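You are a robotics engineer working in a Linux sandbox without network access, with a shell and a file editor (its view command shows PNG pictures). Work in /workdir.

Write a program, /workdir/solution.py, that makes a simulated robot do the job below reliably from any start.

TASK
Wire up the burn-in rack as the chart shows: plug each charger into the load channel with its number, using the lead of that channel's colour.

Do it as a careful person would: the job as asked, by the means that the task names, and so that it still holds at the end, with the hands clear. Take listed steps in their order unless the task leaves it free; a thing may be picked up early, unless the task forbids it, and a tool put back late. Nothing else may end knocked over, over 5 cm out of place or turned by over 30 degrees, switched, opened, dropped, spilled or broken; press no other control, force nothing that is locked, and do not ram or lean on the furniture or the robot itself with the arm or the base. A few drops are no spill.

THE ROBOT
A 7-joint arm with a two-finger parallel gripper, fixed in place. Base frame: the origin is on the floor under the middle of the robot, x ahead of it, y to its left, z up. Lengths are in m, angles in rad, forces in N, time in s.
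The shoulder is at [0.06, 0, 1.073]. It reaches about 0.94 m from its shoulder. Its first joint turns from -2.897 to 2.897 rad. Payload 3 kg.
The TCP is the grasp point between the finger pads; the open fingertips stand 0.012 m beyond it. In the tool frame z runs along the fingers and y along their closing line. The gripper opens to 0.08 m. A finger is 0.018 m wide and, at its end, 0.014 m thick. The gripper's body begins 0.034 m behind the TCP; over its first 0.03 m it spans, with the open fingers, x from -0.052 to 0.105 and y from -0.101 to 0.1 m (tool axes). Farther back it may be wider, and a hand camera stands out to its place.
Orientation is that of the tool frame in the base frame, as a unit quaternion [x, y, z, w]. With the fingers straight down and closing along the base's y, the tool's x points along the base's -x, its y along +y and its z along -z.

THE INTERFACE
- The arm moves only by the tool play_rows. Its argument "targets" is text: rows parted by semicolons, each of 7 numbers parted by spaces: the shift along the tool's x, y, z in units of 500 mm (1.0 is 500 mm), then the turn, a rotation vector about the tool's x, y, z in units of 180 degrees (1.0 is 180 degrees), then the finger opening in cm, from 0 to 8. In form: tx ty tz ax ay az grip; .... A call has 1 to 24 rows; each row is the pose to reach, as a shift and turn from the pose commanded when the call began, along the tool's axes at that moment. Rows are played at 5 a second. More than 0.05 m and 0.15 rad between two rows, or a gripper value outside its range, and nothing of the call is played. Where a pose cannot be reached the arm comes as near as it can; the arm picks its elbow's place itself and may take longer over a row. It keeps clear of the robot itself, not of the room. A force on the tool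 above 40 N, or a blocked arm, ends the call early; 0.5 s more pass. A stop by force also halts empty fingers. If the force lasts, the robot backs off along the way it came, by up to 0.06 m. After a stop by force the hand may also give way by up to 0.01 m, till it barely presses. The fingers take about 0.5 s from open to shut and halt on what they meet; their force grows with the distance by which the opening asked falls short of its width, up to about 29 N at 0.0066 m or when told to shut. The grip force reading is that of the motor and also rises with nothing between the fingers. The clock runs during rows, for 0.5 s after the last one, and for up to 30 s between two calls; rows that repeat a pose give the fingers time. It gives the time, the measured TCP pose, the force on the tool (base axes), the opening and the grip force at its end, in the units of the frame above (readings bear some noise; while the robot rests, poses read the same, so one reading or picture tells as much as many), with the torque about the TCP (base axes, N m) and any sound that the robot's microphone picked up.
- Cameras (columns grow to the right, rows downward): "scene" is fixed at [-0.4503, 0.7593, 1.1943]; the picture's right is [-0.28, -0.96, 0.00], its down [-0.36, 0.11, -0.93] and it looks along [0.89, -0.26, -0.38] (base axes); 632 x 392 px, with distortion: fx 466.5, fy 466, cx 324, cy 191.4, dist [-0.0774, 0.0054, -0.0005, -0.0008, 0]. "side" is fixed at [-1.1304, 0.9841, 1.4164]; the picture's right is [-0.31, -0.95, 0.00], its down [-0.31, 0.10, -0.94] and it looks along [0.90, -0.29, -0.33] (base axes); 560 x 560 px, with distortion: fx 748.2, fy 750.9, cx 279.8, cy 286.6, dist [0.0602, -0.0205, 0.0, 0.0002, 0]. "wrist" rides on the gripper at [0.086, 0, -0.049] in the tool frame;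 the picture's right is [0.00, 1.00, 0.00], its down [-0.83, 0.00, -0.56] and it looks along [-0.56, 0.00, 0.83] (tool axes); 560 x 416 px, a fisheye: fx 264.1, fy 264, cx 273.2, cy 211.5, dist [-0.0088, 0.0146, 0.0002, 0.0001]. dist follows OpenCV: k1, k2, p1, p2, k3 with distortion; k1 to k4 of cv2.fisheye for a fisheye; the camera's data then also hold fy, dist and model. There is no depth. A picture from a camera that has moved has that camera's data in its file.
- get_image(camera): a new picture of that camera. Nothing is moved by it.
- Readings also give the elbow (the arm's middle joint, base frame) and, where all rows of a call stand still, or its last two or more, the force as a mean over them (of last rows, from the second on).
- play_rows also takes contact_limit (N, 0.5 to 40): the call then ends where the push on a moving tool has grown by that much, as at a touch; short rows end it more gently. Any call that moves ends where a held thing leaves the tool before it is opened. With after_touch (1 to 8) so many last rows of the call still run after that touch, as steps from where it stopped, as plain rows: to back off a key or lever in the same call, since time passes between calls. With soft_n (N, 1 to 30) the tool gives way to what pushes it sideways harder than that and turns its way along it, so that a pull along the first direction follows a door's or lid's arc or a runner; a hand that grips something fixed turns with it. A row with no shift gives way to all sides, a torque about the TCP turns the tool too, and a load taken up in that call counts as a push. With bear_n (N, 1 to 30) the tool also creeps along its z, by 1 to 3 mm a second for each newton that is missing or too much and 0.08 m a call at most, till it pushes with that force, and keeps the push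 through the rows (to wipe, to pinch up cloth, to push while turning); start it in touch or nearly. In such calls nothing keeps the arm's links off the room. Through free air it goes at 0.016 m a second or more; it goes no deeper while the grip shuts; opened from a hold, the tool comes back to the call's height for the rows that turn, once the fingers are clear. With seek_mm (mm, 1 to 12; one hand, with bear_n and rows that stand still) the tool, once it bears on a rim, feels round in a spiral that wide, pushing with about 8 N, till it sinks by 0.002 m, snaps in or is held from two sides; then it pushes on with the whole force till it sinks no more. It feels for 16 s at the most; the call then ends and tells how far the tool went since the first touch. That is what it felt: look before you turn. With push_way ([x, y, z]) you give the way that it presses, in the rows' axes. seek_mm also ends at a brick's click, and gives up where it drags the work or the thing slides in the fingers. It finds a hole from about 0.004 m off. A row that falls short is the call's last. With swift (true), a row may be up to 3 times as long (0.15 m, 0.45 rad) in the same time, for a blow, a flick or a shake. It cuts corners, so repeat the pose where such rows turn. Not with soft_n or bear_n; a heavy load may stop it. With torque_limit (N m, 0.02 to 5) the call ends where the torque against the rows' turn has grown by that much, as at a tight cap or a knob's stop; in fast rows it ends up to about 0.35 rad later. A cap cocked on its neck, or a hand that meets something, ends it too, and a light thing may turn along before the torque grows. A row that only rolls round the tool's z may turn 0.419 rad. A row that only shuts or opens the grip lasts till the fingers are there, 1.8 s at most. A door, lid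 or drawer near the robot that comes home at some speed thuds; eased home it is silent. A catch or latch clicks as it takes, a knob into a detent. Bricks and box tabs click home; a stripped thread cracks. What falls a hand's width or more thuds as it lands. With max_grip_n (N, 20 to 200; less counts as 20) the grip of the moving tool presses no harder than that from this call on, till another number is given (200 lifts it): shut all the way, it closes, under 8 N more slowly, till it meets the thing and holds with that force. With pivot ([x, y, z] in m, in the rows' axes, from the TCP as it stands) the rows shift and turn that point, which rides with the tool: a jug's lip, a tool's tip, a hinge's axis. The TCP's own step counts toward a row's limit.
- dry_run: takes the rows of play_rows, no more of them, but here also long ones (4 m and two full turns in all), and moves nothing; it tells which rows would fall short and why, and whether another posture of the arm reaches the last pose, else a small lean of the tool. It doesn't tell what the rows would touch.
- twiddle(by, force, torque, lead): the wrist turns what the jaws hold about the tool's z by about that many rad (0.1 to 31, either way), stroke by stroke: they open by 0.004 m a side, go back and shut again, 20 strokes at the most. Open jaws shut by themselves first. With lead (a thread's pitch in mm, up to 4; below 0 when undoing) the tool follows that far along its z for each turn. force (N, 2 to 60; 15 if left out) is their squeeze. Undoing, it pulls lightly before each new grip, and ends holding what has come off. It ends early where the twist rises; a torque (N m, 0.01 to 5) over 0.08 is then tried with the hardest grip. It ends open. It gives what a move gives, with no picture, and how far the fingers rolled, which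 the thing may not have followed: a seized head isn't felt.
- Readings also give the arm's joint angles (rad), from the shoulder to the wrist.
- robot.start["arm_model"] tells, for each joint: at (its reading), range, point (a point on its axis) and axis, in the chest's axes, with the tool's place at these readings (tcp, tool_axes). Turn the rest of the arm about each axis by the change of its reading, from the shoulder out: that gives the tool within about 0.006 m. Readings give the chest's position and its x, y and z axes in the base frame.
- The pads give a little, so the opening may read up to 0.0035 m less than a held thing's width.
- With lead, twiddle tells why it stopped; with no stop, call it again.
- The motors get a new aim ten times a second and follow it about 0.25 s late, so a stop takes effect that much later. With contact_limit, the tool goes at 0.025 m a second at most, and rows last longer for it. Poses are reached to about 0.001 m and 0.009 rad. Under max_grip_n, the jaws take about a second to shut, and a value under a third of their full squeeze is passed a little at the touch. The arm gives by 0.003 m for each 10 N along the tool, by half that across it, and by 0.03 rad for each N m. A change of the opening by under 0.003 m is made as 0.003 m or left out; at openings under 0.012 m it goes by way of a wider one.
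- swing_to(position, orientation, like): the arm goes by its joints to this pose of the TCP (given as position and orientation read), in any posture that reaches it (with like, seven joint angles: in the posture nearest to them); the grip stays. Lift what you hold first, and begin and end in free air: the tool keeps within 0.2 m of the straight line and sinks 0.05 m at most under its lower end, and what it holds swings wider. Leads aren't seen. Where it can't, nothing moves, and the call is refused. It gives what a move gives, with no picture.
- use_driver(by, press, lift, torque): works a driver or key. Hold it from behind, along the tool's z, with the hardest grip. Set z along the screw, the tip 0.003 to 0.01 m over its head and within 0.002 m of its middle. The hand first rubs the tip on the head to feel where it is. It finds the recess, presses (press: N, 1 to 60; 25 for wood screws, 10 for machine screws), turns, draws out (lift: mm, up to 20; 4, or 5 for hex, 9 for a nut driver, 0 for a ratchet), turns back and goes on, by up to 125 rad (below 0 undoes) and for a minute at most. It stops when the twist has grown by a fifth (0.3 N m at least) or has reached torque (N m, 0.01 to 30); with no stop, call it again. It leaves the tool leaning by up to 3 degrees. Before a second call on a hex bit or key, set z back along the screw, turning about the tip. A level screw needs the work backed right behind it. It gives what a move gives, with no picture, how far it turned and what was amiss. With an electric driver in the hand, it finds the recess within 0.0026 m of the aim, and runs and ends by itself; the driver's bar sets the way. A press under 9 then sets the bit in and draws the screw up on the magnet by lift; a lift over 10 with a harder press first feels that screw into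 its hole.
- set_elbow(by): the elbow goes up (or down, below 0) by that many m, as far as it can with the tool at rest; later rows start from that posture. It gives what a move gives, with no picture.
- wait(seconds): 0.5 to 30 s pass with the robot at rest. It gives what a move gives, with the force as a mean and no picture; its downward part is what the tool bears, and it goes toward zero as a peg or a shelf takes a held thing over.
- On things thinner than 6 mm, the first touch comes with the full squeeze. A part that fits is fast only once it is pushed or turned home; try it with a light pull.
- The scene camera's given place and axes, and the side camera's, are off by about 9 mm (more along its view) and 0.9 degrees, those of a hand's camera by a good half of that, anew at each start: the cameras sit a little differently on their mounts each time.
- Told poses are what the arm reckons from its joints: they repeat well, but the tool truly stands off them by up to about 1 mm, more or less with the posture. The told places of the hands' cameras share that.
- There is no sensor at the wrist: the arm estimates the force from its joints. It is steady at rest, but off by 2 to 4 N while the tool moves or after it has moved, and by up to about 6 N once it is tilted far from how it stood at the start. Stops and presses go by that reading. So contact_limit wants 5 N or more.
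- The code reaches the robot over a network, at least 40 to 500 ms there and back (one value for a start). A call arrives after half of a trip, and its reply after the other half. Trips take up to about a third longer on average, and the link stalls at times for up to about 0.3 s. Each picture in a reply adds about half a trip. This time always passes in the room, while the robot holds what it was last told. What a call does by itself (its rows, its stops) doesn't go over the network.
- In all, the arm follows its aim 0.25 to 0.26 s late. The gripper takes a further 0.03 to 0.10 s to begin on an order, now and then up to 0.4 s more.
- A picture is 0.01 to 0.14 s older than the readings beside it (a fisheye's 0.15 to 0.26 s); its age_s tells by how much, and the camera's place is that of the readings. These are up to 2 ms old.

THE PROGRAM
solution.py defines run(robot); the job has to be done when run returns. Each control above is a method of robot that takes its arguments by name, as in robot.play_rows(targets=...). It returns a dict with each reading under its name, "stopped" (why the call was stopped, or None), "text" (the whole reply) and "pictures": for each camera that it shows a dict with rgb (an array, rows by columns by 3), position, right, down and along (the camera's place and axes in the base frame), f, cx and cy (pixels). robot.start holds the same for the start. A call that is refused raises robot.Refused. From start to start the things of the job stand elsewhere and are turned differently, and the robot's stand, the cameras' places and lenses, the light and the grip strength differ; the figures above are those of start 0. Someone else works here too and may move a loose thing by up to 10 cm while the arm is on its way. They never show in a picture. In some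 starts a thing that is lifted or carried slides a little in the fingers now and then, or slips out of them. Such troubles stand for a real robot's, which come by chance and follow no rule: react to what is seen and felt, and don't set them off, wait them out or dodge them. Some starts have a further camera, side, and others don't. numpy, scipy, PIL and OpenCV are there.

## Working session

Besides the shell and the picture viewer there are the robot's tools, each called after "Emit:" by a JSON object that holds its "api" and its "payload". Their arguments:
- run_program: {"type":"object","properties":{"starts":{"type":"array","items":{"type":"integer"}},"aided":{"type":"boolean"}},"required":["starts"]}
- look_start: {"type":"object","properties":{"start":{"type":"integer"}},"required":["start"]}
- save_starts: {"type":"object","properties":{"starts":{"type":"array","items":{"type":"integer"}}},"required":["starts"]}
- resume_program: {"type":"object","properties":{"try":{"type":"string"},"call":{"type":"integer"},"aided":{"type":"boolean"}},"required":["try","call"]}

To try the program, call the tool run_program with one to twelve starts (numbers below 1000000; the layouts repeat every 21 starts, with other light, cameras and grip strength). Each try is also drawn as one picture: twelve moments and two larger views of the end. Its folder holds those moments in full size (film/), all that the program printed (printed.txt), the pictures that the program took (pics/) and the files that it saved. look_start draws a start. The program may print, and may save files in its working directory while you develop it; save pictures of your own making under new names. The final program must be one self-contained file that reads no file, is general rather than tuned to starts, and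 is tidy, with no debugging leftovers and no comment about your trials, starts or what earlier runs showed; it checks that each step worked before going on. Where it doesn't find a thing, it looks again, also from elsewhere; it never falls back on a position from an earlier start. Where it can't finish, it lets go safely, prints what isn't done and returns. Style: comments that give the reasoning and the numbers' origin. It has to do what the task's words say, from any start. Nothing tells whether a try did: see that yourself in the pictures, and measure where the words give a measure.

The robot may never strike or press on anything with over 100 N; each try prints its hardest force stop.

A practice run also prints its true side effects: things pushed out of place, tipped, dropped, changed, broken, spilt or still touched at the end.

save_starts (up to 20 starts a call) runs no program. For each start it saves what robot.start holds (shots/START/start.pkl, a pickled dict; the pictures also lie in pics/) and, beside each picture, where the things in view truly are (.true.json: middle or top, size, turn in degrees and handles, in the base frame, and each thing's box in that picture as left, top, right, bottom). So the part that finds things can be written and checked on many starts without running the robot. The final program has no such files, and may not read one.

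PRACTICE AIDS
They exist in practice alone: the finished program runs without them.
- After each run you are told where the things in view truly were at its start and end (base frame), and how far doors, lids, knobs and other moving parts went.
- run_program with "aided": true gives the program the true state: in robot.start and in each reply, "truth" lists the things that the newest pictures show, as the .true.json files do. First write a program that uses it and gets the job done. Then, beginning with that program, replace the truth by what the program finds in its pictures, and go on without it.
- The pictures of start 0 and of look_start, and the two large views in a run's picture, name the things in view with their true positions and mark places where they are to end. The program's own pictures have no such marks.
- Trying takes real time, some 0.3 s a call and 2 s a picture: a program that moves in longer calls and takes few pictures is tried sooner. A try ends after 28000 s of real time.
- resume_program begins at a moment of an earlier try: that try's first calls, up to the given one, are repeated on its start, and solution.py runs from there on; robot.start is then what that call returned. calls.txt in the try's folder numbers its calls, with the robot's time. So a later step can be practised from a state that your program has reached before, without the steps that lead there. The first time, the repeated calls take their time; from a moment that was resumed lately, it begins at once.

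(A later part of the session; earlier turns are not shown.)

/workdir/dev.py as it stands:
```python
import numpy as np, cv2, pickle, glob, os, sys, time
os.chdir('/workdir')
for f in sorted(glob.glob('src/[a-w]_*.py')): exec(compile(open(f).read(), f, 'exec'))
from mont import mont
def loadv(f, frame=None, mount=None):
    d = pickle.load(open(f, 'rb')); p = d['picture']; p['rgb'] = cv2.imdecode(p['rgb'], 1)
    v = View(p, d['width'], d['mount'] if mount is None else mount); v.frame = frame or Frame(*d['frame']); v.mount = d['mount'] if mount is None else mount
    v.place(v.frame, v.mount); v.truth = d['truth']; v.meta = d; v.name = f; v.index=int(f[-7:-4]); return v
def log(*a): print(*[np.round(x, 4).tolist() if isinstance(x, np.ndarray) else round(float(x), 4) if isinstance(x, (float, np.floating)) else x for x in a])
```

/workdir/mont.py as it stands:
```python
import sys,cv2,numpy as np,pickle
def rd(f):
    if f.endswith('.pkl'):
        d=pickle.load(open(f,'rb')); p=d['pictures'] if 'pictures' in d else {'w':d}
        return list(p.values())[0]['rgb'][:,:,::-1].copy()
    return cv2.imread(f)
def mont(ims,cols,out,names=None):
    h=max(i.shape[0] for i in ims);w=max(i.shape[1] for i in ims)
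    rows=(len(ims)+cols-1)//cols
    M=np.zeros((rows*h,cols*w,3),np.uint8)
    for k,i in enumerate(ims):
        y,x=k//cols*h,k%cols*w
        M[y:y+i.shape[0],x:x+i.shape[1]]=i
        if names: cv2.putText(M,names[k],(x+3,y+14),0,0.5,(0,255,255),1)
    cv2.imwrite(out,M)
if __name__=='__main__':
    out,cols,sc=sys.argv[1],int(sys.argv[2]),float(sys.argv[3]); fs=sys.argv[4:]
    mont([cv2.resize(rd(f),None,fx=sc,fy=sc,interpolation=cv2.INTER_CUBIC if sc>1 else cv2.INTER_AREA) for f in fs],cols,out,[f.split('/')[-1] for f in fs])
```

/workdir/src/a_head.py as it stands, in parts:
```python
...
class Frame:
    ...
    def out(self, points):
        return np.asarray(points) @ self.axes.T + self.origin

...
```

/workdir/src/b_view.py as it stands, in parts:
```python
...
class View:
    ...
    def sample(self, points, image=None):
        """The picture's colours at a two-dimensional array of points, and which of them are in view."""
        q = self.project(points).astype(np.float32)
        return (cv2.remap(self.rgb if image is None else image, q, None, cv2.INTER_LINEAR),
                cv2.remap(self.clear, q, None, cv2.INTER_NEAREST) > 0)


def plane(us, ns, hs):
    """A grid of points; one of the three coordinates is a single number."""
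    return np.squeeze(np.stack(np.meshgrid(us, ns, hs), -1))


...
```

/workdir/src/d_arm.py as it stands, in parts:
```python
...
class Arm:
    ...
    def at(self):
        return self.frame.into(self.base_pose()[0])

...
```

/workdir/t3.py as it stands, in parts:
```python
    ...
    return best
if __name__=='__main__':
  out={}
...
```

Emit:
{"api": "run_program", "payload": {"starts": [2,3,4,5,6,7,8,9,10,11,12,13], "aided": true}}

```text
start 2: the program ran to its end; ended at 47 s after 36 calls; force stops 0; side effects: none; picture: runs/013_start2/film.png
truly, at the start (base frame, m): red lead middle [0.051, 0.589, 0.742]; red flat plug middle [0.106, 0.664, 0.745], turned -49.0 degrees; red barrel plug middle [0.133, 0.634, 0.745], turned -49.0 degrees; yellow lead middle [-0.1, 0.681, 0.742]; yellow flat plug middle [-0.043, 0.756, 0.745], turned -50.0 degrees; yellow barrel plug middle [-0.017, 0.725, 0.745], turned -50.0 degrees; green lead middle [0.142, 0.431, 0.742]; green flat plug middle [0.2, 0.503, 0.745], turned -49.0 degrees; green barrel plug middle [0.226, 0.476, 0.745], turned -53.0 degrees; blue lead middle [-0.032, 0.637, 0.742]; blue flat plug middle [0.025, 0.71, 0.745], turned -50.0 degrees; blue barrel plug middle [0.051, 0.68, 0.745], turned -50.0 degrees; orange lead middle [0.261, 0.294, 0.742]; orange flat plug middle [0.325, 0.363, 0.745], turned -56.0 degrees; orange barrel plug middle [0.347, 0.33, 0.745], turned -56.0 degrees; white lead middle [0.08, 0.474, 0.742]
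truly, at the end (base frame, m): red lead middle [0.051, 0.589, 0.742]; red flat plug middle [0.106, 0.664, 0.745], turned -49.0 degrees; red barrel plug middle [0.133, 0.634, 0.745], turned -49.0 degrees; yellow lead middle [-0.1, 0.681, 0.742]; yellow flat plug middle [-0.043, 0.756, 0.745], turned -50.0 degrees; yellow barrel plug middle [-0.017, 0.725, 0.745], turned -50.0 degrees; green lead middle [0.142, 0.431, 0.742]; green flat plug middle [0.2, 0.503, 0.745], turned -49.0 degrees; green barrel plug middle [0.226, 0.476, 0.745], turned -53.0 degrees; blue lead middle [-0.032, 0.637, 0.742]; blue flat plug middle [0.025, 0.71, 0.745], turned -50.0 degrees; blue barrel plug middle [0.051, 0.68, 0.745], turned -50.0 degrees; orange lead middle [0.261, 0.294, 0.742]; orange flat plug middle [0.325, 0.363, 0.745], turned -56.0 degrees; orange barrel plug middle [0.347, 0.33, 0.745], turned -56.0 degrees; white lead middle [0.08, 0.474, 0.742]
[-0.0031, 0.0019, 0.0059, -0.0043, -0.0045, 0.0042, 0.2476, 0.5873, 0.7415, 0.7863, 0.0, 0.0935, 0.0005, 1.5709] 0.19 252

start 3: the program ran to its end; ended at 47 s after 36 calls; force stops 0; side effects: none; picture: runs/013_start3/film.png
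truly, at the start (base frame, m): red lead middle [0.46, 0.274, 0.742]; red flat plug middle [0.551, 0.295, 0.745], turned -89.0 degrees; red barrel plug middle [0.552, 0.255, 0.745], turned -89.0 degrees; yellow lead middle [0.612, 0.515, 0.742]; yellow flat plug middle [0.705, 0.524, 0.745], turned -97.0 degrees; yellow barrel plug middle [0.701, 0.484, 0.745], turned -97.0 degrees; green lead middle [0.466, 0.069, 0.743]; green flat plug middle [0.561, 0.095, 0.745], turned -88.0 degrees; green barrel plug middle [0.553, 0.057, 0.746], turned -82.0 degrees; blue lead middle [0.458, 0.388, 0.742]; blue flat plug middle [0.551, 0.394, 0.745], turned -99.0 degrees; blue barrel plug middle [0.545, 0.354, 0.745], turned -99.0 degrees; orange lead middle [0.393, -0.094, 0.742]; orange flat plug middle [0.481, -0.061, 0.745], turned -83.0 degrees; orange barrel plug middle [0.487, -0.101, 0.745], turned -83.0 degrees; white lead middle [0.477, 0.188, 0.742]
truly, at the end (base frame, m): red lead middle [0.46, 0.274, 0.742]; red flat plug middle [0.551, 0.295, 0.745], turned -89.0 degrees; red barrel plug middle [0.552, 0.255, 0.745], turned -89.0 degrees; yellow lead middle [0.612, 0.515, 0.742]; yellow flat plug middle [0.705, 0.524, 0.745], turned -97.0 degrees; yellow barrel plug middle [0.701, 0.484, 0.745], turned -97.0 degrees; green lead middle [0.466, 0.069, 0.743]; green flat plug middle [0.561, 0.095, 0.745], turned -88.0 degrees; green barrel plug middle [0.553, 0.057, 0.746], turned -82.0 degrees; blue lead middle [0.458, 0.388, 0.742]; blue flat plug middle [0.551, 0.394, 0.745], turned -99.0 degrees; blue barrel plug middle [0.545, 0.354, 0.745], turned -99.0 degrees; orange lead middle [0.393, -0.094, 0.742]; orange flat plug middle [0.481, -0.061, 0.745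], turned -83.0 degrees; orange barrel plug middle [0.487, -0.101, 0.745], turned -83.0 degrees; white lead middle [0.477, 0.188, 0.742]
[0.0017, 0.0047, -0.0068, -0.0012, -0.0094, -0.0033, 0.6399, 0.1398, 0.7407, 0.0002, -0.0197, 0.0994, 0.0005, 1.5737] 0.18 212

start 4: the program ran to its end; ended at 44 s after 36 calls; force stops 0; side effects: none; picture: runs/013_start4/film.png
truly, at the start (base frame, m): red lead middle [0.125, 0.553, 0.744]; red flat plug middle [0.203, 0.603, 0.745], turned -69.0 degrees; red barrel plug middle [0.218, 0.566, 0.745], turned -68.0 degrees; yellow lead middle [-0.002, 0.691, 0.742]; yellow flat plug middle [0.068, 0.752, 0.745], turned -62.0 degrees; yellow barrel plug middle [0.088, 0.717, 0.745], turned -62.0 degrees; green lead middle [0.243, 0.403, 0.742]; green flat plug middle [0.295, 0.482, 0.745], turned -46.0 degrees; green barrel plug middle [0.323, 0.453, 0.745], turned -46.0 degrees; blue lead middle [0.087, 0.589, 0.743]; blue flat plug middle [0.14, 0.664, 0.745], turned -47.0 degrees; blue barrel plug middle [0.168, 0.639, 0.746], turned -50.0 degrees; orange lead middle [0.358, 0.258, 0.742]; orange flat plug middle [0.436, 0.311, 0.745], turned -68.0 degrees; orange barrel plug middle [0.451, 0.274, 0.745], turned -68.0 degrees; white lead middle [0.187, 0.447, 0.742]
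truly, at the end (base frame, m): red lead middle [0.125, 0.553, 0.744]; red flat plug middle [0.203, 0.603, 0.745], turned -69.0 degrees; red barrel plug middle [0.218, 0.566, 0.745], turned -68.0 degrees; yellow lead middle [-0.002, 0.691, 0.742]; yellow flat plug middle [0.068, 0.752, 0.745], turned -62.0 degrees; yellow barrel plug middle [0.088, 0.717, 0.745], turned -62.0 degrees; green lead middle [0.243, 0.403, 0.742]; green flat plug middle [0.295, 0.482, 0.745], turned -46.0 degrees; green barrel plug middle [0.323, 0.453, 0.745], turned -46.0 degrees; blue lead middle [0.087, 0.589, 0.743]; blue flat plug middle [0.14, 0.664, 0.745], turned -47.0 degrees; blue barrel plug middle [0.168, 0.639, 0.746], turned -50.0 degrees; orange lead middle [0.358, 0.258, 0.742]; orange flat plug middle [0.436, 0.311, 0.745], turned -68.0 degrees; orange barrel plug middle [0.451, 0.274, 0.745], turned -68.0 degrees; white lead middle [0.187, 0.447, 0.742]
[0.0043, 0.0038, 0.003, -0.0101, -0.0106, -0.0027, 0.3529, 0.5397, 0.7399, 0.7845, -0.0081, 0.1021, 0.0004, 1.5721] 0.24 230

start 5: the program ran to its end; ended at 41 s after 36 calls; force stops 0; side effects: none; picture: runs/013_start5/film.png
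truly, at the start (base frame, m): red lead middle [0.133, 0.554, 0.742]; red flat plug middle [0.208, 0.61, 0.745], turned -65.0 degrees; red barrel plug middle [0.225, 0.574, 0.745], turned -64.0 degrees; yellow lead middle [0.03, 0.725, 0.742]; yellow flat plug middle [0.084, 0.802, 0.745], turned -48.0 degrees; yellow barrel plug middle [0.111, 0.772, 0.745], turned -48.0 degrees; green lead middle [0.255, 0.41, 0.744]; green flat plug middle [0.321, 0.478, 0.745], turned -55.0 degrees; green barrel plug middle [0.341, 0.444, 0.745], turned -57.0 degrees; blue lead middle [0.086, 0.544, 0.744]; blue flat plug middle [0.108, 0.634, 0.745], turned -25.0 degrees; blue barrel plug middle [0.145, 0.617, 0.746], turned -26.0 degrees; orange lead middle [0.379, 0.241, 0.742]; orange flat plug middle [0.435, 0.316, 0.745], turned -48.0 degrees; orange barrel plug middle [0.461, 0.285, 0.745], turned -50.0 degrees; white lead middle [0.217, 0.442, 0.742]
truly, at the end (base frame, m): red lead middle [0.133, 0.554, 0.742]; red flat plug middle [0.208, 0.61, 0.745], turned -65.0 degrees; red barrel plug middle [0.225, 0.574, 0.745], turned -64.0 degrees; yellow lead middle [0.03, 0.725, 0.742]; yellow flat plug middle [0.084, 0.802, 0.745], turned -48.0 degrees; yellow barrel plug middle [0.111, 0.772, 0.745], turned -48.0 degrees; green lead middle [0.255, 0.41, 0.744]; green flat plug middle [0.321, 0.478, 0.745], turned -55.0 degrees; green barrel plug middle [0.341, 0.444, 0.745], turned -57.0 degrees; blue lead middle [0.086, 0.544, 0.744]; blue flat plug middle [0.108, 0.634, 0.745], turned -25.0 degrees; blue barrel plug middle [0.145, 0.617, 0.746], turned -26.0 degrees; orange lead middle [0.379, 0.241, 0.742]; orange flat plug middle [0.435, 0.316, 0.745], turned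 -48.0 degrees; orange barrel plug middle [0.461, 0.285, 0.745], turned -50.0 degrees; white lead middle [0.217, 0.442, 0.742]
[-0.0014, -0.002, 0.0041, -0.0068, -0.0106, -0.0072, 0.3538, 0.5517, 0.7406, 0.7866, 0.0001, 0.0936, 0.0005, 1.5708] 0.21 253

start 6: the program ran to its end; ended at 46 s after 36 calls; force stops 0; side effects: none; picture: runs/013_start6/film.png
truly, at the start (base frame, m): red lead middle [0.078, 0.474, 0.742]; red flat plug middle [0.143, 0.541, 0.745], turned -56.0 degrees; red barrel plug middle [0.165, 0.508, 0.745], turned -56.0 degrees; yellow lead middle [-0.023, 0.67, 0.742]; yellow flat plug middle [0.017, 0.754, 0.745], turned -38.0 degrees; yellow barrel plug middle [0.049, 0.73, 0.745], turned -38.0 degrees; green lead middle [0.291, 0.341, 0.742]; green flat plug middle [0.289, 0.435, 0.745], turned -12.0 degrees; green barrel plug middle [0.329, 0.427, 0.745], turned -11.0 degrees; blue lead middle [0.019, 0.521, 0.742]; blue flat plug middle [0.071, 0.598, 0.745], turned -46.0 degrees; blue barrel plug middle [0.099, 0.57, 0.745], turned -46.0 degrees; orange lead middle [0.351, 0.268, 0.742]; orange flat plug middle [0.431, 0.314, 0.745], turned -72.0 degrees; orange barrel plug middle [0.446, 0.277, 0.745], turned -74.0 degrees; white lead middle [0.201, 0.424, 0.742]
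truly, at the end (base frame, m): red lead middle [0.078, 0.474, 0.742]; red flat plug middle [0.143, 0.541, 0.745], turned -56.0 degrees; red barrel plug middle [0.165, 0.508, 0.745], turned -56.0 degrees; yellow lead middle [-0.023, 0.67, 0.742]; yellow flat plug middle [0.017, 0.754, 0.745], turned -38.0 degrees; yellow barrel plug middle [0.049, 0.73, 0.745], turned -38.0 degrees; green lead middle [0.291, 0.341, 0.742]; green flat plug middle [0.289, 0.435, 0.745], turned -12.0 degrees; green barrel plug middle [0.329, 0.427, 0.745], turned -11.0 degrees; blue lead middle [0.019, 0.521, 0.742]; blue flat plug middle [0.071, 0.598, 0.745], turned -46.0 degrees; blue barrel plug middle [0.099, 0.57, 0.745], turned -46.0 degrees; orange lead middle [0.351, 0.268, 0.742]; orange flat plug middle [0.431, 0.314, 0.745], turned -72.0 degrees; orange barrel plug middle [0.446, 0.277, 0.745], turned -74.0 degrees; white lead middle [0.201, 0.424, 0.742]
[0.003, -0.0028, 0.0023, 0.0016, -0.0087, -0.0033, 0.3179, 0.5165, 0.7405, 0.7854, 0.0, 0.0935, 0.0005, 1.5711] 0.22 251

start 7: the program ran to its end; ended at 45 s after 36 calls; force stops 0; side effects: none; picture: runs/013_start7/film.png
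truly, at the start (base frame, m): red lead middle [0.138, 0.536, 0.743]; red flat plug middle [0.206, 0.599, 0.745], turned -58.0 degrees; red barrel plug middle [0.227, 0.568, 0.745], turned -60.0 degrees; yellow lead middle [0.059, 0.677, 0.742]; yellow flat plug middle [0.107, 0.757, 0.745], turned -44.0 degrees; yellow barrel plug middle [0.136, 0.73, 0.745], turned -44.0 degrees; green lead middle [0.312, 0.454, 0.742]; green flat plug middle [0.352, 0.539, 0.745], turned -37.0 degrees; green barrel plug middle [0.384, 0.515, 0.745], turned -37.0 degrees; blue lead middle [0.117, 0.555, 0.743]; blue flat plug middle [0.134, 0.641, 0.745], turned -29.0 degrees; blue barrel plug middle [0.178, 0.633, 0.745], turned -29.0 degrees; orange lead middle [0.434, 0.279, 0.742]; orange flat plug middle [0.48, 0.361, 0.745], turned -42.0 degrees; orange barrel plug middle [0.51, 0.334, 0.745], turned -42.0 degrees; white lead middle [0.244, 0.521, 0.742]
truly, at the end (base frame, m): red lead middle [0.138, 0.536, 0.743]; red flat plug middle [0.206, 0.599, 0.745], turned -58.0 degrees; red barrel plug middle [0.227, 0.568, 0.745], turned -60.0 degrees; yellow lead middle [0.059, 0.677, 0.742]; yellow flat plug middle [0.107, 0.757, 0.745], turned -44.0 degrees; yellow barrel plug middle [0.136, 0.73, 0.745], turned -44.0 degrees; green lead middle [0.312, 0.454, 0.742]; green flat plug middle [0.352, 0.539, 0.745], turned -37.0 degrees; green barrel plug middle [0.384, 0.515, 0.745], turned -37.0 degrees; blue lead middle [0.117, 0.555, 0.743]; blue flat plug middle [0.134, 0.641, 0.745], turned -29.0 degrees; blue barrel plug middle [0.178, 0.633, 0.745], turned -29.0 degrees; orange lead middle [0.434, 0.279, 0.742]; orange flat plug middle [0.48, 0.361, 0.745], turned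 -42.0 degrees; orange barrel plug middle [0.51, 0.334, 0.745], turned -42.0 degrees; white lead middle [0.244, 0.521, 0.742]
[-0.0026, -0.005, -0.0016, 0.0097, 0.005, -0.0043, 0.3857, 0.5804, 0.7405, 0.7669, -0.0047, 0.1, 0.0004, 1.5906] 0.25 249

start 8: the program ran to its end; ended at 48 s after 36 calls; force stops 0; side effects: none; picture: runs/013_start8/film.png
truly, at the start (base frame, m): red lead middle [0.231, 0.369, 0.743]; red flat plug middle [0.225, 0.462, 0.745], turned -9.0 degrees; red barrel plug middle [0.265, 0.455, 0.746], turned -9.0 degrees; yellow lead middle [0.169, 0.658, 0.742]; yellow flat plug middle [0.182, 0.751, 0.745], turned -20.0 degrees; yellow barrel plug middle [0.219, 0.737, 0.745], turned -20.0 degrees; green lead middle [0.343, 0.319, 0.742]; green flat plug middle [0.399, 0.394, 0.745], turned -49.0 degrees; green barrel plug middle [0.425, 0.364, 0.745], turned -49.0 degrees; blue lead middle [0.082, 0.498, 0.742]; blue flat plug middle [0.162, 0.546, 0.745], turned -72.0 degrees; blue barrel plug middle [0.175, 0.508, 0.745], turned -72.0 degrees; orange lead middle [0.435, 0.197, 0.742]; orange flat plug middle [0.495, 0.268, 0.745], turned -53.0 degrees; orange barrel plug middle [0.52, 0.236, 0.745], turned -53.0 degrees; white lead middle [0.271, 0.412, 0.744]
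truly, at the end (base frame, m): red lead middle [0.231, 0.369, 0.743]; red flat plug middle [0.225, 0.462, 0.745], turned -9.0 degrees; red barrel plug middle [0.265, 0.455, 0.746], turned -9.0 degrees; yellow lead middle [0.169, 0.658, 0.742]; yellow flat plug middle [0.182, 0.751, 0.745], turned -20.0 degrees; yellow barrel plug middle [0.219, 0.737, 0.745], turned -20.0 degrees; green lead middle [0.343, 0.319, 0.742]; green flat plug middle [0.399, 0.394, 0.745], turned -49.0 degrees; green barrel plug middle [0.425, 0.364, 0.745], turned -49.0 degrees; blue lead middle [0.082, 0.498, 0.742]; blue flat plug middle [0.162, 0.546, 0.745], turned -72.0 degrees; blue barrel plug middle [0.175, 0.508, 0.745], turned -72.0 degrees; orange lead middle [0.435, 0.197, 0.742]; orange flat plug middle [0.495, 0.268, 0.745], turned -53.0 degrees; orange barrel plug middle [0.52, 0.236, 0.745], turned -53.0 degrees; white lead middle [0.271, 0.412, 0.744]
[0.0074, -0.004, 0.0053, 0.0064, 0.0021, -0.0044, 0.4185, 0.471, 0.7406, 0.7941, -0.0026, 0.1042, 0.0005, 1.5628] 0.25 220

start 9: the program ran to its end; ended at 40 s after 36 calls; force stops 0; side effects: none; picture: runs/013_start9/film.png
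truly, at the start (base frame, m): red lead middle [0.434, 0.449, 0.742]; red flat plug middle [0.527, 0.453, 0.745], turned -100.0 degrees; red barrel plug middle [0.521, 0.414, 0.745], turned -100.0 degrees; yellow lead middle [0.464, 0.633, 0.742]; yellow flat plug middle [0.551, 0.666, 0.745], turned -82.0 degrees; yellow barrel plug middle [0.557, 0.626, 0.745], turned -82.0 degrees; green lead middle [0.449, 0.246, 0.742]; green flat plug middle [0.542, 0.26, 0.745], turned -94.0 degrees; green barrel plug middle [0.539, 0.22, 0.745], turned -94.0 degrees; blue lead middle [0.413, 0.554, 0.742]; blue flat plug middle [0.507, 0.554, 0.745], turned -103.0 degrees; blue barrel plug middle [0.498, 0.514, 0.745], turned -103.0 degrees; orange lead middle [0.38, 0.069, 0.742]; orange flat plug middle [0.473, 0.081, 0.745], turned -95.0 degrees; orange barrel plug middle [0.47, 0.042, 0.745], turned -95.0 degrees; white lead middle [0.428, 0.38, 0.742]
truly, at the end (base frame, m): red lead middle [0.434, 0.449, 0.742]; red flat plug middle [0.527, 0.453, 0.745], turned -100.0 degrees; red barrel plug middle [0.521, 0.414, 0.745], turned -100.0 degrees; yellow lead middle [0.464, 0.633, 0.742]; yellow flat plug middle [0.551, 0.666, 0.745], turned -82.0 degrees; yellow barrel plug middle [0.557, 0.626, 0.745], turned -82.0 degrees; green lead middle [0.449, 0.246, 0.742]; green flat plug middle [0.542, 0.26, 0.745], turned -94.0 degrees; green barrel plug middle [0.539, 0.22, 0.745], turned -94.0 degrees; blue lead middle [0.413, 0.554, 0.742]; blue flat plug middle [0.507, 0.554, 0.745], turned -103.0 degrees; blue barrel plug middle [0.498, 0.514, 0.745], turned -103.0 degrees; orange lead middle [0.38, 0.069, 0.742]; orange flat plug middle [0.473, 0.081, 0.745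], turned -95.0 degrees; orange barrel plug middle [0.47, 0.042, 0.745], turned -95.0 degrees; white lead middle [0.428, 0.38, 0.742]
[0.0043, -0.0002, 0.0017, 0.0016, 0.0015, -0.0081, 0.5902, 0.2898, 0.7407, -0.0004, 0.0001, 0.0935, 0.0005, 1.5706] 0.26 255

start 10: the program ran to its end; ended at 40 s after 36 calls; force stops 0; side effects: none; picture: runs/013_start10/film.png
truly, at the start (base frame, m): red lead middle [0.184, 0.469, 0.742]; red flat plug middle [0.22, 0.555, 0.745], turned -35.0 degrees; red barrel plug middle [0.253, 0.532, 0.745], turned -35.0 degrees; yellow lead middle [0.052, 0.681, 0.742]; yellow flat plug middle [0.086, 0.768, 0.745], turned -34.0 degrees; yellow barrel plug middle [0.119, 0.746, 0.745], turned -34.0 degrees; green lead middle [0.326, 0.341, 0.742]; green flat plug middle [0.342, 0.433, 0.745], turned -26.0 degrees; green barrel plug middle [0.38, 0.419, 0.745], turned -23.0 degrees; blue lead middle [0.11, 0.601, 0.742]; blue flat plug middle [0.16, 0.68, 0.745], turned -44.0 degrees; blue barrel plug middle [0.189, 0.652, 0.745], turned -44.0 degrees; orange lead middle [0.39, 0.209, 0.742]; orange flat plug middle [0.458, 0.274, 0.745], turned -59.0 degrees; orange barrel plug middle [0.479, 0.24, 0.746], turned -59.0 degrees; white lead middle [0.28, 0.434, 0.742]
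truly, at the end (base frame, m): red lead middle [0.184, 0.469, 0.742]; red flat plug middle [0.22, 0.555, 0.745], turned -35.0 degrees; red barrel plug middle [0.253, 0.532, 0.745], turned -35.0 degrees; yellow lead middle [0.052, 0.681, 0.742]; yellow flat plug middle [0.086, 0.768, 0.745], turned -34.0 degrees; yellow barrel plug middle [0.119, 0.746, 0.745], turned -34.0 degrees; green lead middle [0.326, 0.341, 0.742]; green flat plug middle [0.342, 0.433, 0.745], turned -26.0 degrees; green barrel plug middle [0.38, 0.419, 0.745], turned -23.0 degrees; blue lead middle [0.11, 0.601, 0.742]; blue flat plug middle [0.16, 0.68, 0.745], turned -44.0 degrees; blue barrel plug middle [0.189, 0.652, 0.745], turned -44.0 degrees; orange lead middle [0.39, 0.209, 0.742]; orange flat plug middle [0.458, 0.274, 0.745], turned -59.0 degrees; orange barrel plug middle [0.479, 0.24, 0.746], turned -59.0 degrees; white lead middle [0.28, 0.434, 0.742]
[-0.0008, 0.0044, 0.0053, 0.0031, -0.0048, -0.0049, 0.3879, 0.5163, 0.7406, 0.786, 0.0144, 0.1002, 0.0003, 1.571] 0.22 246

start 11: the program ran to its end; ended at 45 s after 36 calls; force stops 0; side effects: none; picture: runs/013_start11/film.png
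truly, at the start (base frame, m): red lead middle [0.19, 0.517, 0.742]; red flat plug middle [0.244, 0.593, 0.745], turned -47.0 degrees; red barrel plug middle [0.271, 0.564, 0.745], turned -47.0 degrees; yellow lead middle [0.074, 0.704, 0.742]; yellow flat plug middle [0.139, 0.772, 0.745], turned -56.0 degrees; yellow barrel plug middle [0.161, 0.739, 0.745], turned -56.0 degrees; green lead middle [0.346, 0.399, 0.742]; green flat plug middle [0.397, 0.477, 0.745], turned -46.0 degrees; green barrel plug middle [0.425, 0.449, 0.745], turned -46.0 degrees; blue lead middle [0.145, 0.587, 0.742]; blue flat plug middle [0.188, 0.67, 0.745], turned -40.0 degrees; blue barrel plug middle [0.219, 0.645, 0.745], turned -40.0 degrees; orange lead middle [0.485, 0.271, 0.744]; orange flat plug middle [0.519, 0.359, 0.745], turned -34.0 degrees; orange barrel plug middle [0.553, 0.335, 0.746], turned -35.0 degrees; white lead middle [0.275, 0.438, 0.742]
truly, at the end (base frame, m): red lead middle [0.19, 0.517, 0.742]; red flat plug middle [0.244, 0.593, 0.745], turned -47.0 degrees; red barrel plug middle [0.271, 0.564, 0.745], turned -47.0 degrees; yellow lead middle [0.074, 0.704, 0.742]; yellow flat plug middle [0.139, 0.772, 0.745], turned -56.0 degrees; yellow barrel plug middle [0.161, 0.739, 0.745], turned -56.0 degrees; green lead middle [0.346, 0.399, 0.742]; green flat plug middle [0.397, 0.477, 0.745], turned -46.0 degrees; green barrel plug middle [0.425, 0.449, 0.745], turned -46.0 degrees; blue lead middle [0.145, 0.587, 0.742]; blue flat plug middle [0.188, 0.67, 0.745], turned -40.0 degrees; blue barrel plug middle [0.219, 0.645, 0.745], turned -40.0 degrees; orange lead middle [0.485, 0.271, 0.744]; orange flat plug middle [0.519, 0.359, 0.745], turned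 -34.0 degrees; orange barrel plug middle [0.553, 0.335, 0.746], turned -35.0 degrees; white lead middle [0.275, 0.438, 0.742]
[-0.0039, -0.0017, -0.0092, -0.0089, 0.0028, 0.0012, 0.404, 0.5583, 0.7406, 0.7899, 0.0205, 0.103, 0.0005, 1.5658] 0.22 217

start 12: the program ran to its end; ended at 46 s after 36 calls; force stops 0; side effects: none; picture: runs/013_start12/film.png
truly, at the start (base frame, m): red lead middle [0.176, 0.523, 0.742]; red flat plug middle [0.203, 0.612, 0.745], turned -29.0 degrees; red barrel plug middle [0.238, 0.593, 0.745], turned -29.0 degrees; yellow lead middle [0.018, 0.636, 0.742]; yellow flat plug middle [0.043, 0.726, 0.745], turned -28.0 degrees; yellow barrel plug middle [0.078, 0.708, 0.745], turned -28.0 degrees; green lead middle [0.283, 0.422, 0.742]; green flat plug middle [0.333, 0.502, 0.745], turned -45.0 degrees; green barrel plug middle [0.362, 0.474, 0.745], turned -45.0 degrees; blue lead middle [0.115, 0.563, 0.742]; blue flat plug middle [0.129, 0.655, 0.745], turned -20.0 degrees; blue barrel plug middle [0.166, 0.641, 0.745], turned -20.0 degrees; orange lead middle [0.356, 0.254, 0.742]; orange flat plug middle [0.432, 0.31, 0.745], turned -66.0 degrees; orange barrel plug middle [0.448, 0.273, 0.745], turned -66.0 degrees; white lead middle [0.236, 0.464, 0.742]
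truly, at the end (base frame, m): red lead middle [0.176, 0.523, 0.742]; red flat plug middle [0.203, 0.612, 0.745], turned -29.0 degrees; red barrel plug middle [0.238, 0.593, 0.745], turned -29.0 degrees; yellow lead middle [0.018, 0.636, 0.742]; yellow flat plug middle [0.043, 0.726, 0.745], turned -28.0 degrees; yellow barrel plug middle [0.078, 0.708, 0.745], turned -28.0 degrees; green lead middle [0.283, 0.422, 0.742]; green flat plug middle [0.333, 0.502, 0.745], turned -45.0 degrees; green barrel plug middle [0.362, 0.474, 0.745], turned -45.0 degrees; blue lead middle [0.115, 0.563, 0.742]; blue flat plug middle [0.129, 0.655, 0.745], turned -20.0 degrees; blue barrel plug middle [0.166, 0.641, 0.745], turned -20.0 degrees; orange lead middle [0.356, 0.254, 0.742]; orange flat plug middle [0.432, 0.31, 0.745], turned -66.0 degrees; orange barrel plug middle [0.448, 0.273, 0.745], turned -66.0 degrees; white lead middle [0.236, 0.464, 0.742]
[0.0001, -0.0006, 0.0022, -0.0092, 0.0007, -0.0047, 0.33, 0.5672, 0.7408, 0.7877, 0.0281, 0.0994, 0.0005, 1.5678] 0.18 226

start 13: the program ran to its end; ended at 52 s after 36 calls; force stops 0; side effects: none; picture: runs/013_start13/film.png
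truly, at the start (base frame, m): red lead middle [0.066, 0.512, 0.742]; red flat plug middle [0.131, 0.578, 0.745], turned -57.0 degrees; red barrel plug middle [0.153, 0.545, 0.745], turned -57.0 degrees; yellow lead middle [-0.039, 0.777, 0.742]; yellow flat plug middle [0.041, 0.826, 0.745], turned -71.0 degrees; yellow barrel plug middle [0.054, 0.788, 0.745], turned -71.0 degrees; green lead middle [0.238, 0.428, 0.742]; green flat plug middle [0.288, 0.507, 0.745], turned -45.0 degrees; green barrel plug middle [0.317, 0.479, 0.745], turned -45.0 degrees; blue lead middle [0.038, 0.602, 0.742]; blue flat plug middle [0.099, 0.673, 0.745], turned -53.0 degrees; blue barrel plug middle [0.123, 0.642, 0.745], turned -53.0 degrees; orange lead middle [0.361, 0.31, 0.742]; orange flat plug middle [0.417, 0.386, 0.745], turned -49.0 degrees; orange barrel plug middle [0.443, 0.355, 0.745], turned -49.0 degrees; white lead middle [0.204, 0.501, 0.742]
truly, at the end (base frame, m): red lead middle [0.066, 0.512, 0.742]; red flat plug middle [0.131, 0.578, 0.745], turned -57.0 degrees; red barrel plug middle [0.153, 0.545, 0.745], turned -57.0 degrees; yellow lead middle [-0.039, 0.777, 0.742]; yellow flat plug middle [0.041, 0.826, 0.745], turned -71.0 degrees; yellow barrel plug middle [0.054, 0.788, 0.745], turned -71.0 degrees; green lead middle [0.238, 0.428, 0.742]; green flat plug middle [0.288, 0.507, 0.745], turned -45.0 degrees; green barrel plug middle [0.317, 0.479, 0.745], turned -45.0 degrees; blue lead middle [0.038, 0.602, 0.742]; blue flat plug middle [0.099, 0.673, 0.745], turned -53.0 degrees; blue barrel plug middle [0.123, 0.642, 0.745], turned -53.0 degrees; orange lead middle [0.361, 0.31, 0.742]; orange flat plug middle [0.417, 0.386, 0.745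], turned -49.0 degrees; orange barrel plug middle [0.443, 0.355, 0.745], turned -49.0 degrees; white lead middle [0.204, 0.501, 0.742]
[-0.0004, -0.0017, -0.0055, -0.0029, -0.0038, 0.0005, 0.3181, 0.5869, 0.7404, 0.7851, 0.0002, 0.0936, 0.0005, 1.5709] 0.21 268
```

Emit:
{"api": "run_program", "payload": {"starts": [14,15,16,17,19], "aided": true}}

```text
start 14: the program ran to its end; ended at 43 s after 36 calls; force stops 0; side effects: none; picture: runs/014_start14/film.png
truly, at the start (base frame, m): red lead middle [0.097, 0.378, 0.742]; red flat plug middle [0.133, 0.464, 0.745], turned -36.0 degrees; red barrel plug middle [0.167, 0.441, 0.745], turned -35.0 degrees; yellow lead middle [-0.109, 0.693, 0.742]; yellow flat plug middle [-0.041, 0.757, 0.745], turned -60.0 degrees; yellow barrel plug middle [-0.02, 0.722, 0.745], turned -60.0 degrees; green lead middle [0.209, 0.413, 0.742]; green flat plug middle [0.245, 0.499, 0.745], turned -35.0 degrees; green barrel plug middle [0.278, 0.476, 0.745], turned -35.0 degrees; blue lead middle [-0.025, 0.567, 0.742]; blue flat plug middle [0.021, 0.648, 0.745], turned -42.0 degrees; blue barrel plug middle [0.051, 0.621, 0.745], turned -42.0 degrees; orange lead middle [0.321, 0.204, 0.742]; orange flat plug middle [0.336, 0.296, 0.745], turned -22.0 degrees; orange barrel plug middle [0.374, 0.281, 0.745], turned -22.0 degrees; white lead middle [0.122, 0.459, 0.742]
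truly, at the end (base frame, m): red lead middle [0.097, 0.378, 0.742]; red flat plug middle [0.133, 0.464, 0.745], turned -36.0 degrees; red barrel plug middle [0.167, 0.441, 0.745], turned -35.0 degrees; yellow lead middle [-0.109, 0.693, 0.742]; yellow flat plug middle [-0.041, 0.757, 0.745], turned -60.0 degrees; yellow barrel plug middle [-0.02, 0.722, 0.745], turned -60.0 degrees; green lead middle [0.209, 0.413, 0.742]; green flat plug middle [0.245, 0.499, 0.745], turned -35.0 degrees; green barrel plug middle [0.278, 0.476, 0.745], turned -35.0 degrees; blue lead middle [-0.025, 0.567, 0.742]; blue flat plug middle [0.021, 0.648, 0.745], turned -42.0 degrees; blue barrel plug middle [0.051, 0.621, 0.745], turned -42.0 degrees; orange lead middle [0.321, 0.204, 0.742]; orange flat plug middle [0.336, 0.296, 0.745], turned -22.0 degrees; orange barrel plug middle [0.374, 0.281, 0.745], turned -22.0 degrees; white lead middle [0.122, 0.459, 0.742]
[0.0002, -0.001, 0.0023, 0.0054, -0.0086, 0.0001, 0.282, 0.5522, 0.7408, 0.7869, -0.0, 0.0936, 0.0005, 1.5718] 0.23 254

start 15: the program ran to its end; ended at 52 s after 36 calls; force stops 0; side effects: none; picture: runs/014_start15/film.png
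truly, at the start (base frame, m): red lead middle [0.06, 0.581, 0.742]; red flat plug middle [0.141, 0.628, 0.745], turned -72.0 degrees; red barrel plug middle [0.153, 0.59, 0.745], turned -72.0 degrees; yellow lead middle [-0.109, 0.703, 0.742]; yellow flat plug middle [-0.038, 0.764, 0.745], turned -63.0 degrees; yellow barrel plug middle [-0.019, 0.728, 0.745], turned -63.0 degrees; green lead middle [0.177, 0.426, 0.742]; green flat plug middle [0.25, 0.484, 0.745], turned -65.0 degrees; green barrel plug middle [0.268, 0.448, 0.745], turned -65.0 degrees; blue lead middle [-0.057, 0.584, 0.743]; blue flat plug middle [0.027, 0.624, 0.745], turned -77.0 degrees; blue barrel plug middle [0.036, 0.585, 0.746], turned -77.0 degrees; orange lead middle [0.293, 0.259, 0.742]; orange flat plug middle [0.361, 0.323, 0.745], turned -60.0 degrees; orange barrel plug middle [0.381, 0.289, 0.745], turned -60.0 degrees; white lead middle [0.117, 0.429, 0.744]
truly, at the end (base frame, m): red lead middle [0.06, 0.581, 0.742]; red flat plug middle [0.141, 0.628, 0.745], turned -72.0 degrees; red barrel plug middle [0.153, 0.59, 0.745], turned -72.0 degrees; yellow lead middle [-0.109, 0.703, 0.742]; yellow flat plug middle [-0.038, 0.764, 0.745], turned -63.0 degrees; yellow barrel plug middle [-0.019, 0.728, 0.745], turned -63.0 degrees; green lead middle [0.177, 0.426, 0.742]; green flat plug middle [0.25, 0.484, 0.745], turned -65.0 degrees; green barrel plug middle [0.268, 0.448, 0.745], turned -65.0 degrees; blue lead middle [-0.057, 0.584, 0.743]; blue flat plug middle [0.027, 0.624, 0.745], turned -77.0 degrees; blue barrel plug middle [0.036, 0.585, 0.746], turned -77.0 degrees; orange lead middle [0.293, 0.259, 0.742]; orange flat plug middle [0.361, 0.323, 0.745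], turned -60.0 degrees; orange barrel plug middle [0.381, 0.289, 0.745], turned -60.0 degrees; white lead middle [0.117, 0.429, 0.744]
[-0.0022, -0.003, -0.0081, 0.0021, 0.0041, -0.0111, 0.2829, 0.5515, 0.7408, 0.7868, 0.0001, 0.0935, 0.0005, 1.5715] 0.17 271

start 16: the program ran to its end; ended at 53 s after 36 calls; force stops 0; side effects: none; picture: runs/014_start16/film.png
truly, at the start (base frame, m): red lead middle [0.182, 0.52, 0.742]; red flat plug middle [0.192, 0.614, 0.745], turned -18.0 degrees; red barrel plug middle [0.229, 0.599, 0.745], turned -18.0 degrees; yellow lead middle [0.043, 0.771, 0.742]; yellow flat plug middle [0.122, 0.822, 0.745], turned -70.0 degrees; yellow barrel plug middle [0.136, 0.784, 0.745], turned -70.0 degrees; green lead middle [0.289, 0.426, 0.742]; green flat plug middle [0.347, 0.5, 0.745], turned -51.0 degrees; green barrel plug middle [0.372, 0.469, 0.745], turned -51.0 degrees; blue lead middle [0.04, 0.595, 0.742]; blue flat plug middle [0.103, 0.664, 0.745], turned -55.0 degrees; blue barrel plug middle [0.127, 0.631, 0.745], turned -55.0 degrees; orange lead middle [0.313, 0.247, 0.742]; orange flat plug middle [0.377, 0.316, 0.746], turned -56.0 degrees; orange barrel plug middle [0.4, 0.281, 0.746], turned -55.0 degrees; white lead middle [0.183, 0.459, 0.744]
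truly, at the end (base frame, m): red lead middle [0.182, 0.52, 0.742]; red flat plug middle [0.192, 0.614, 0.745], turned -18.0 degrees; red barrel plug middle [0.229, 0.599, 0.745], turned -18.0 degrees; yellow lead middle [0.043, 0.771, 0.742]; yellow flat plug middle [0.122, 0.822, 0.745], turned -70.0 degrees; yellow barrel plug middle [0.136, 0.784, 0.745], turned -70.0 degrees; green lead middle [0.289, 0.426, 0.742]; green flat plug middle [0.347, 0.5, 0.745], turned -51.0 degrees; green barrel plug middle [0.372, 0.469, 0.745], turned -51.0 degrees; blue lead middle [0.04, 0.595, 0.742]; blue flat plug middle [0.103, 0.664, 0.745], turned -55.0 degrees; blue barrel plug middle [0.127, 0.631, 0.745], turned -55.0 degrees; orange lead middle [0.313, 0.247, 0.742]; orange flat plug middle [0.377, 0.316, 0.746], turned -56.0 degrees; orange barrel plug middle [0.4, 0.281, 0.746], turned -55.0 degrees; white lead middle [0.183, 0.459, 0.744]
[-0.0017, 0.0034, -0.0037, -0.0046, -0.0011, -0.0006, 0.3535, 0.5523, 0.7408, 0.7857, -0.0, 0.0936, 0.0006, 1.5714] 0.17 268

start 17: the program ran to its end; ended at 56 s after 36 calls; force stops 0; side effects: none; picture: runs/014_start17/film.png
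truly, at the start (base frame, m): red lead middle [0.226, 0.48, 0.743]; red flat plug middle [0.223, 0.573, 0.745], turned -8.0 degrees; red barrel plug middle [0.261, 0.566, 0.746], turned -12.0 degrees; yellow lead middle [0.145, 0.705, 0.742]; yellow flat plug middle [0.136, 0.798, 0.745], turned -7.0 degrees; yellow barrel plug middle [0.176, 0.793, 0.745], turned -7.0 degrees; green lead middle [0.328, 0.407, 0.742]; green flat plug middle [0.371, 0.491, 0.745], turned -40.0 degrees; green barrel plug middle [0.402, 0.465, 0.745], turned -40.0 degrees; blue lead middle [0.125, 0.632, 0.743]; blue flat plug middle [0.193, 0.695, 0.745], turned -60.0 degrees; blue barrel plug middle [0.214, 0.661, 0.745], turned -60.0 degrees; orange lead middle [0.492, 0.27, 0.744]; orange flat plug middle [0.513, 0.361, 0.745], turned -27.0 degrees; orange barrel plug middle [0.548, 0.344, 0.746], turned -23.0 degrees; white lead middle [0.274, 0.494, 0.743]
truly, at the end (base frame, m): red lead middle [0.226, 0.48, 0.743]; red flat plug middle [0.223, 0.573, 0.745], turned -8.0 degrees; red barrel plug middle [0.261, 0.566, 0.746], turned -12.0 degrees; yellow lead middle [0.145, 0.705, 0.742]; yellow flat plug middle [0.136, 0.798, 0.745], turned -7.0 degrees; yellow barrel plug middle [0.176, 0.793, 0.745], turned -7.0 degrees; green lead middle [0.328, 0.407, 0.742]; green flat plug middle [0.371, 0.491, 0.745], turned -40.0 degrees; green barrel plug middle [0.402, 0.465, 0.745], turned -40.0 degrees; blue lead middle [0.125, 0.632, 0.743]; blue flat plug middle [0.193, 0.695, 0.745], turned -60.0 degrees; blue barrel plug middle [0.214, 0.661, 0.745], turned -60.0 degrees; orange lead middle [0.492, 0.27, 0.744]; orange flat plug middle [0.513, 0.361, 0.745], turned -27.0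 degrees; orange barrel plug middle [0.548, 0.344, 0.746], turned -23.0 degrees; white lead middle [0.274, 0.494, 0.743]
[0.0026, 0.0, 0.0006, -0.0039, -0.0108, 0.0082, 0.4314, 0.5352, 0.7402, 0.8019, -0.0152, 0.0998, 0.0004, 1.5548] 0.2 237

start 19: the program ran to its end; ended at 55 s after 36 calls; force stops 0; side effects: none; picture: runs/014_start19/film.png
truly, at the start (base frame, m): red lead middle [0.395, 0.355, 0.744]; red flat plug middle [0.484, 0.383, 0.745], turned -84.0 degrees; red barrel plug middle [0.488, 0.343, 0.746], turned -85.0 degrees; yellow lead middle [0.391, 0.499, 0.743]; yellow flat plug middle [0.456, 0.566, 0.745], turned -57.0 degrees; yellow barrel plug middle [0.478, 0.533, 0.746], turned -56.0 degrees; green lead middle [0.437, 0.234, 0.742]; green flat plug middle [0.53, 0.225, 0.745], turned -108.0 degrees; green barrel plug middle [0.517, 0.187, 0.745], turned -108.0 degrees; blue lead middle [0.418, 0.472, 0.744]; blue flat plug middle [0.511, 0.463, 0.745], turned -108.0 degrees; blue barrel plug middle [0.499, 0.425, 0.745], turned -107.0 degrees; orange lead middle [0.384, -0.026, 0.742]; orange flat plug middle [0.468, 0.015, 0.745], turned -77.0 degrees; orange barrel plug middle [0.478, -0.024, 0.745], turned -77.0 degrees; white lead middle [0.419, 0.313, 0.742]
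truly, at the end (base frame, m): red lead middle [0.395, 0.355, 0.744]; red flat plug middle [0.484, 0.383, 0.745], turned -84.0 degrees; red barrel plug middle [0.488, 0.343, 0.746], turned -85.0 degrees; yellow lead middle [0.391, 0.499, 0.743]; yellow flat plug middle [0.456, 0.566, 0.745], turned -57.0 degrees; yellow barrel plug middle [0.478, 0.533, 0.746], turned -56.0 degrees; green lead middle [0.437, 0.234, 0.742]; green flat plug middle [0.53, 0.225, 0.745], turned -108.0 degrees; green barrel plug middle [0.517, 0.187, 0.745], turned -108.0 degrees; blue lead middle [0.418, 0.472, 0.744]; blue flat plug middle [0.511, 0.463, 0.745], turned -108.0 degrees; blue barrel plug middle [0.499, 0.425, 0.745], turned -107.0 degrees; orange lead middle [0.384, -0.026, 0.742]; orange flat plug middle [0.468, 0.015, 0.745], turned -77.0 degrees; orange barrel plug middle [0.478, -0.024, 0.745], turned -77.0 degrees; white lead middle [0.419, 0.313, 0.742]
[0.0042, -0.0065, 0.0064, -0.0065, -0.0049, -0.0099, 0.5901, 0.24, 0.7405, -0.0005, 0.0001, 0.0935, 0.0005, 1.5714] 0.26 226
```

```bash
cd /workdir && cat > t4.py <<'EOF'
exec(open('dev.py').read())
def rundir(s): return sorted(glob.glob(f'runs/01[234]_start{s}'))[-1]
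def views(s): return [loadv(f) for f in sorted(glob.glob(rundir(s)+'/w*.pkl'))[-9:]]
def ortho(V,res=0.0015,ur=(-0.52,0.5),nr=(-0.3,0.03),h=0.003):
    G=plane(np.arange(*ur,res),np.arange(nr[1],nr[0],-res),h); out=np.zeros(G.shape,np.uint8); best=np.full(G.shape[:2],9.)
    for v in V:
        im,seen=v.sample(G); d=np.linalg.norm(G-v.at,axis=-1)**2/v.at[2]; m=seen&(d<best); out[m]=im[m]; best[m]=d[m]
    return out[:,:,::-1].copy()
if __name__=='__main__':
  for g in (0,1):
    ims=[]
    for s in range(g*12,min(21,g*12+12)):
        V=views(s); im=ortho(V[:4]); cv2.putText(im,str(s),(3,20),0,.7,(0,0,255),2)
        for n in (-0.2,-0.25): cv2.line(im,(0,int((0.03-n)/.0015)),(20,int((0.03-n)/.0015)),(0,0,255),1)
        ims.append(im)
    mont(ims,2,f'v/o{g}.png')
EOF
python3 t4.py
```

```text
(no output)
```

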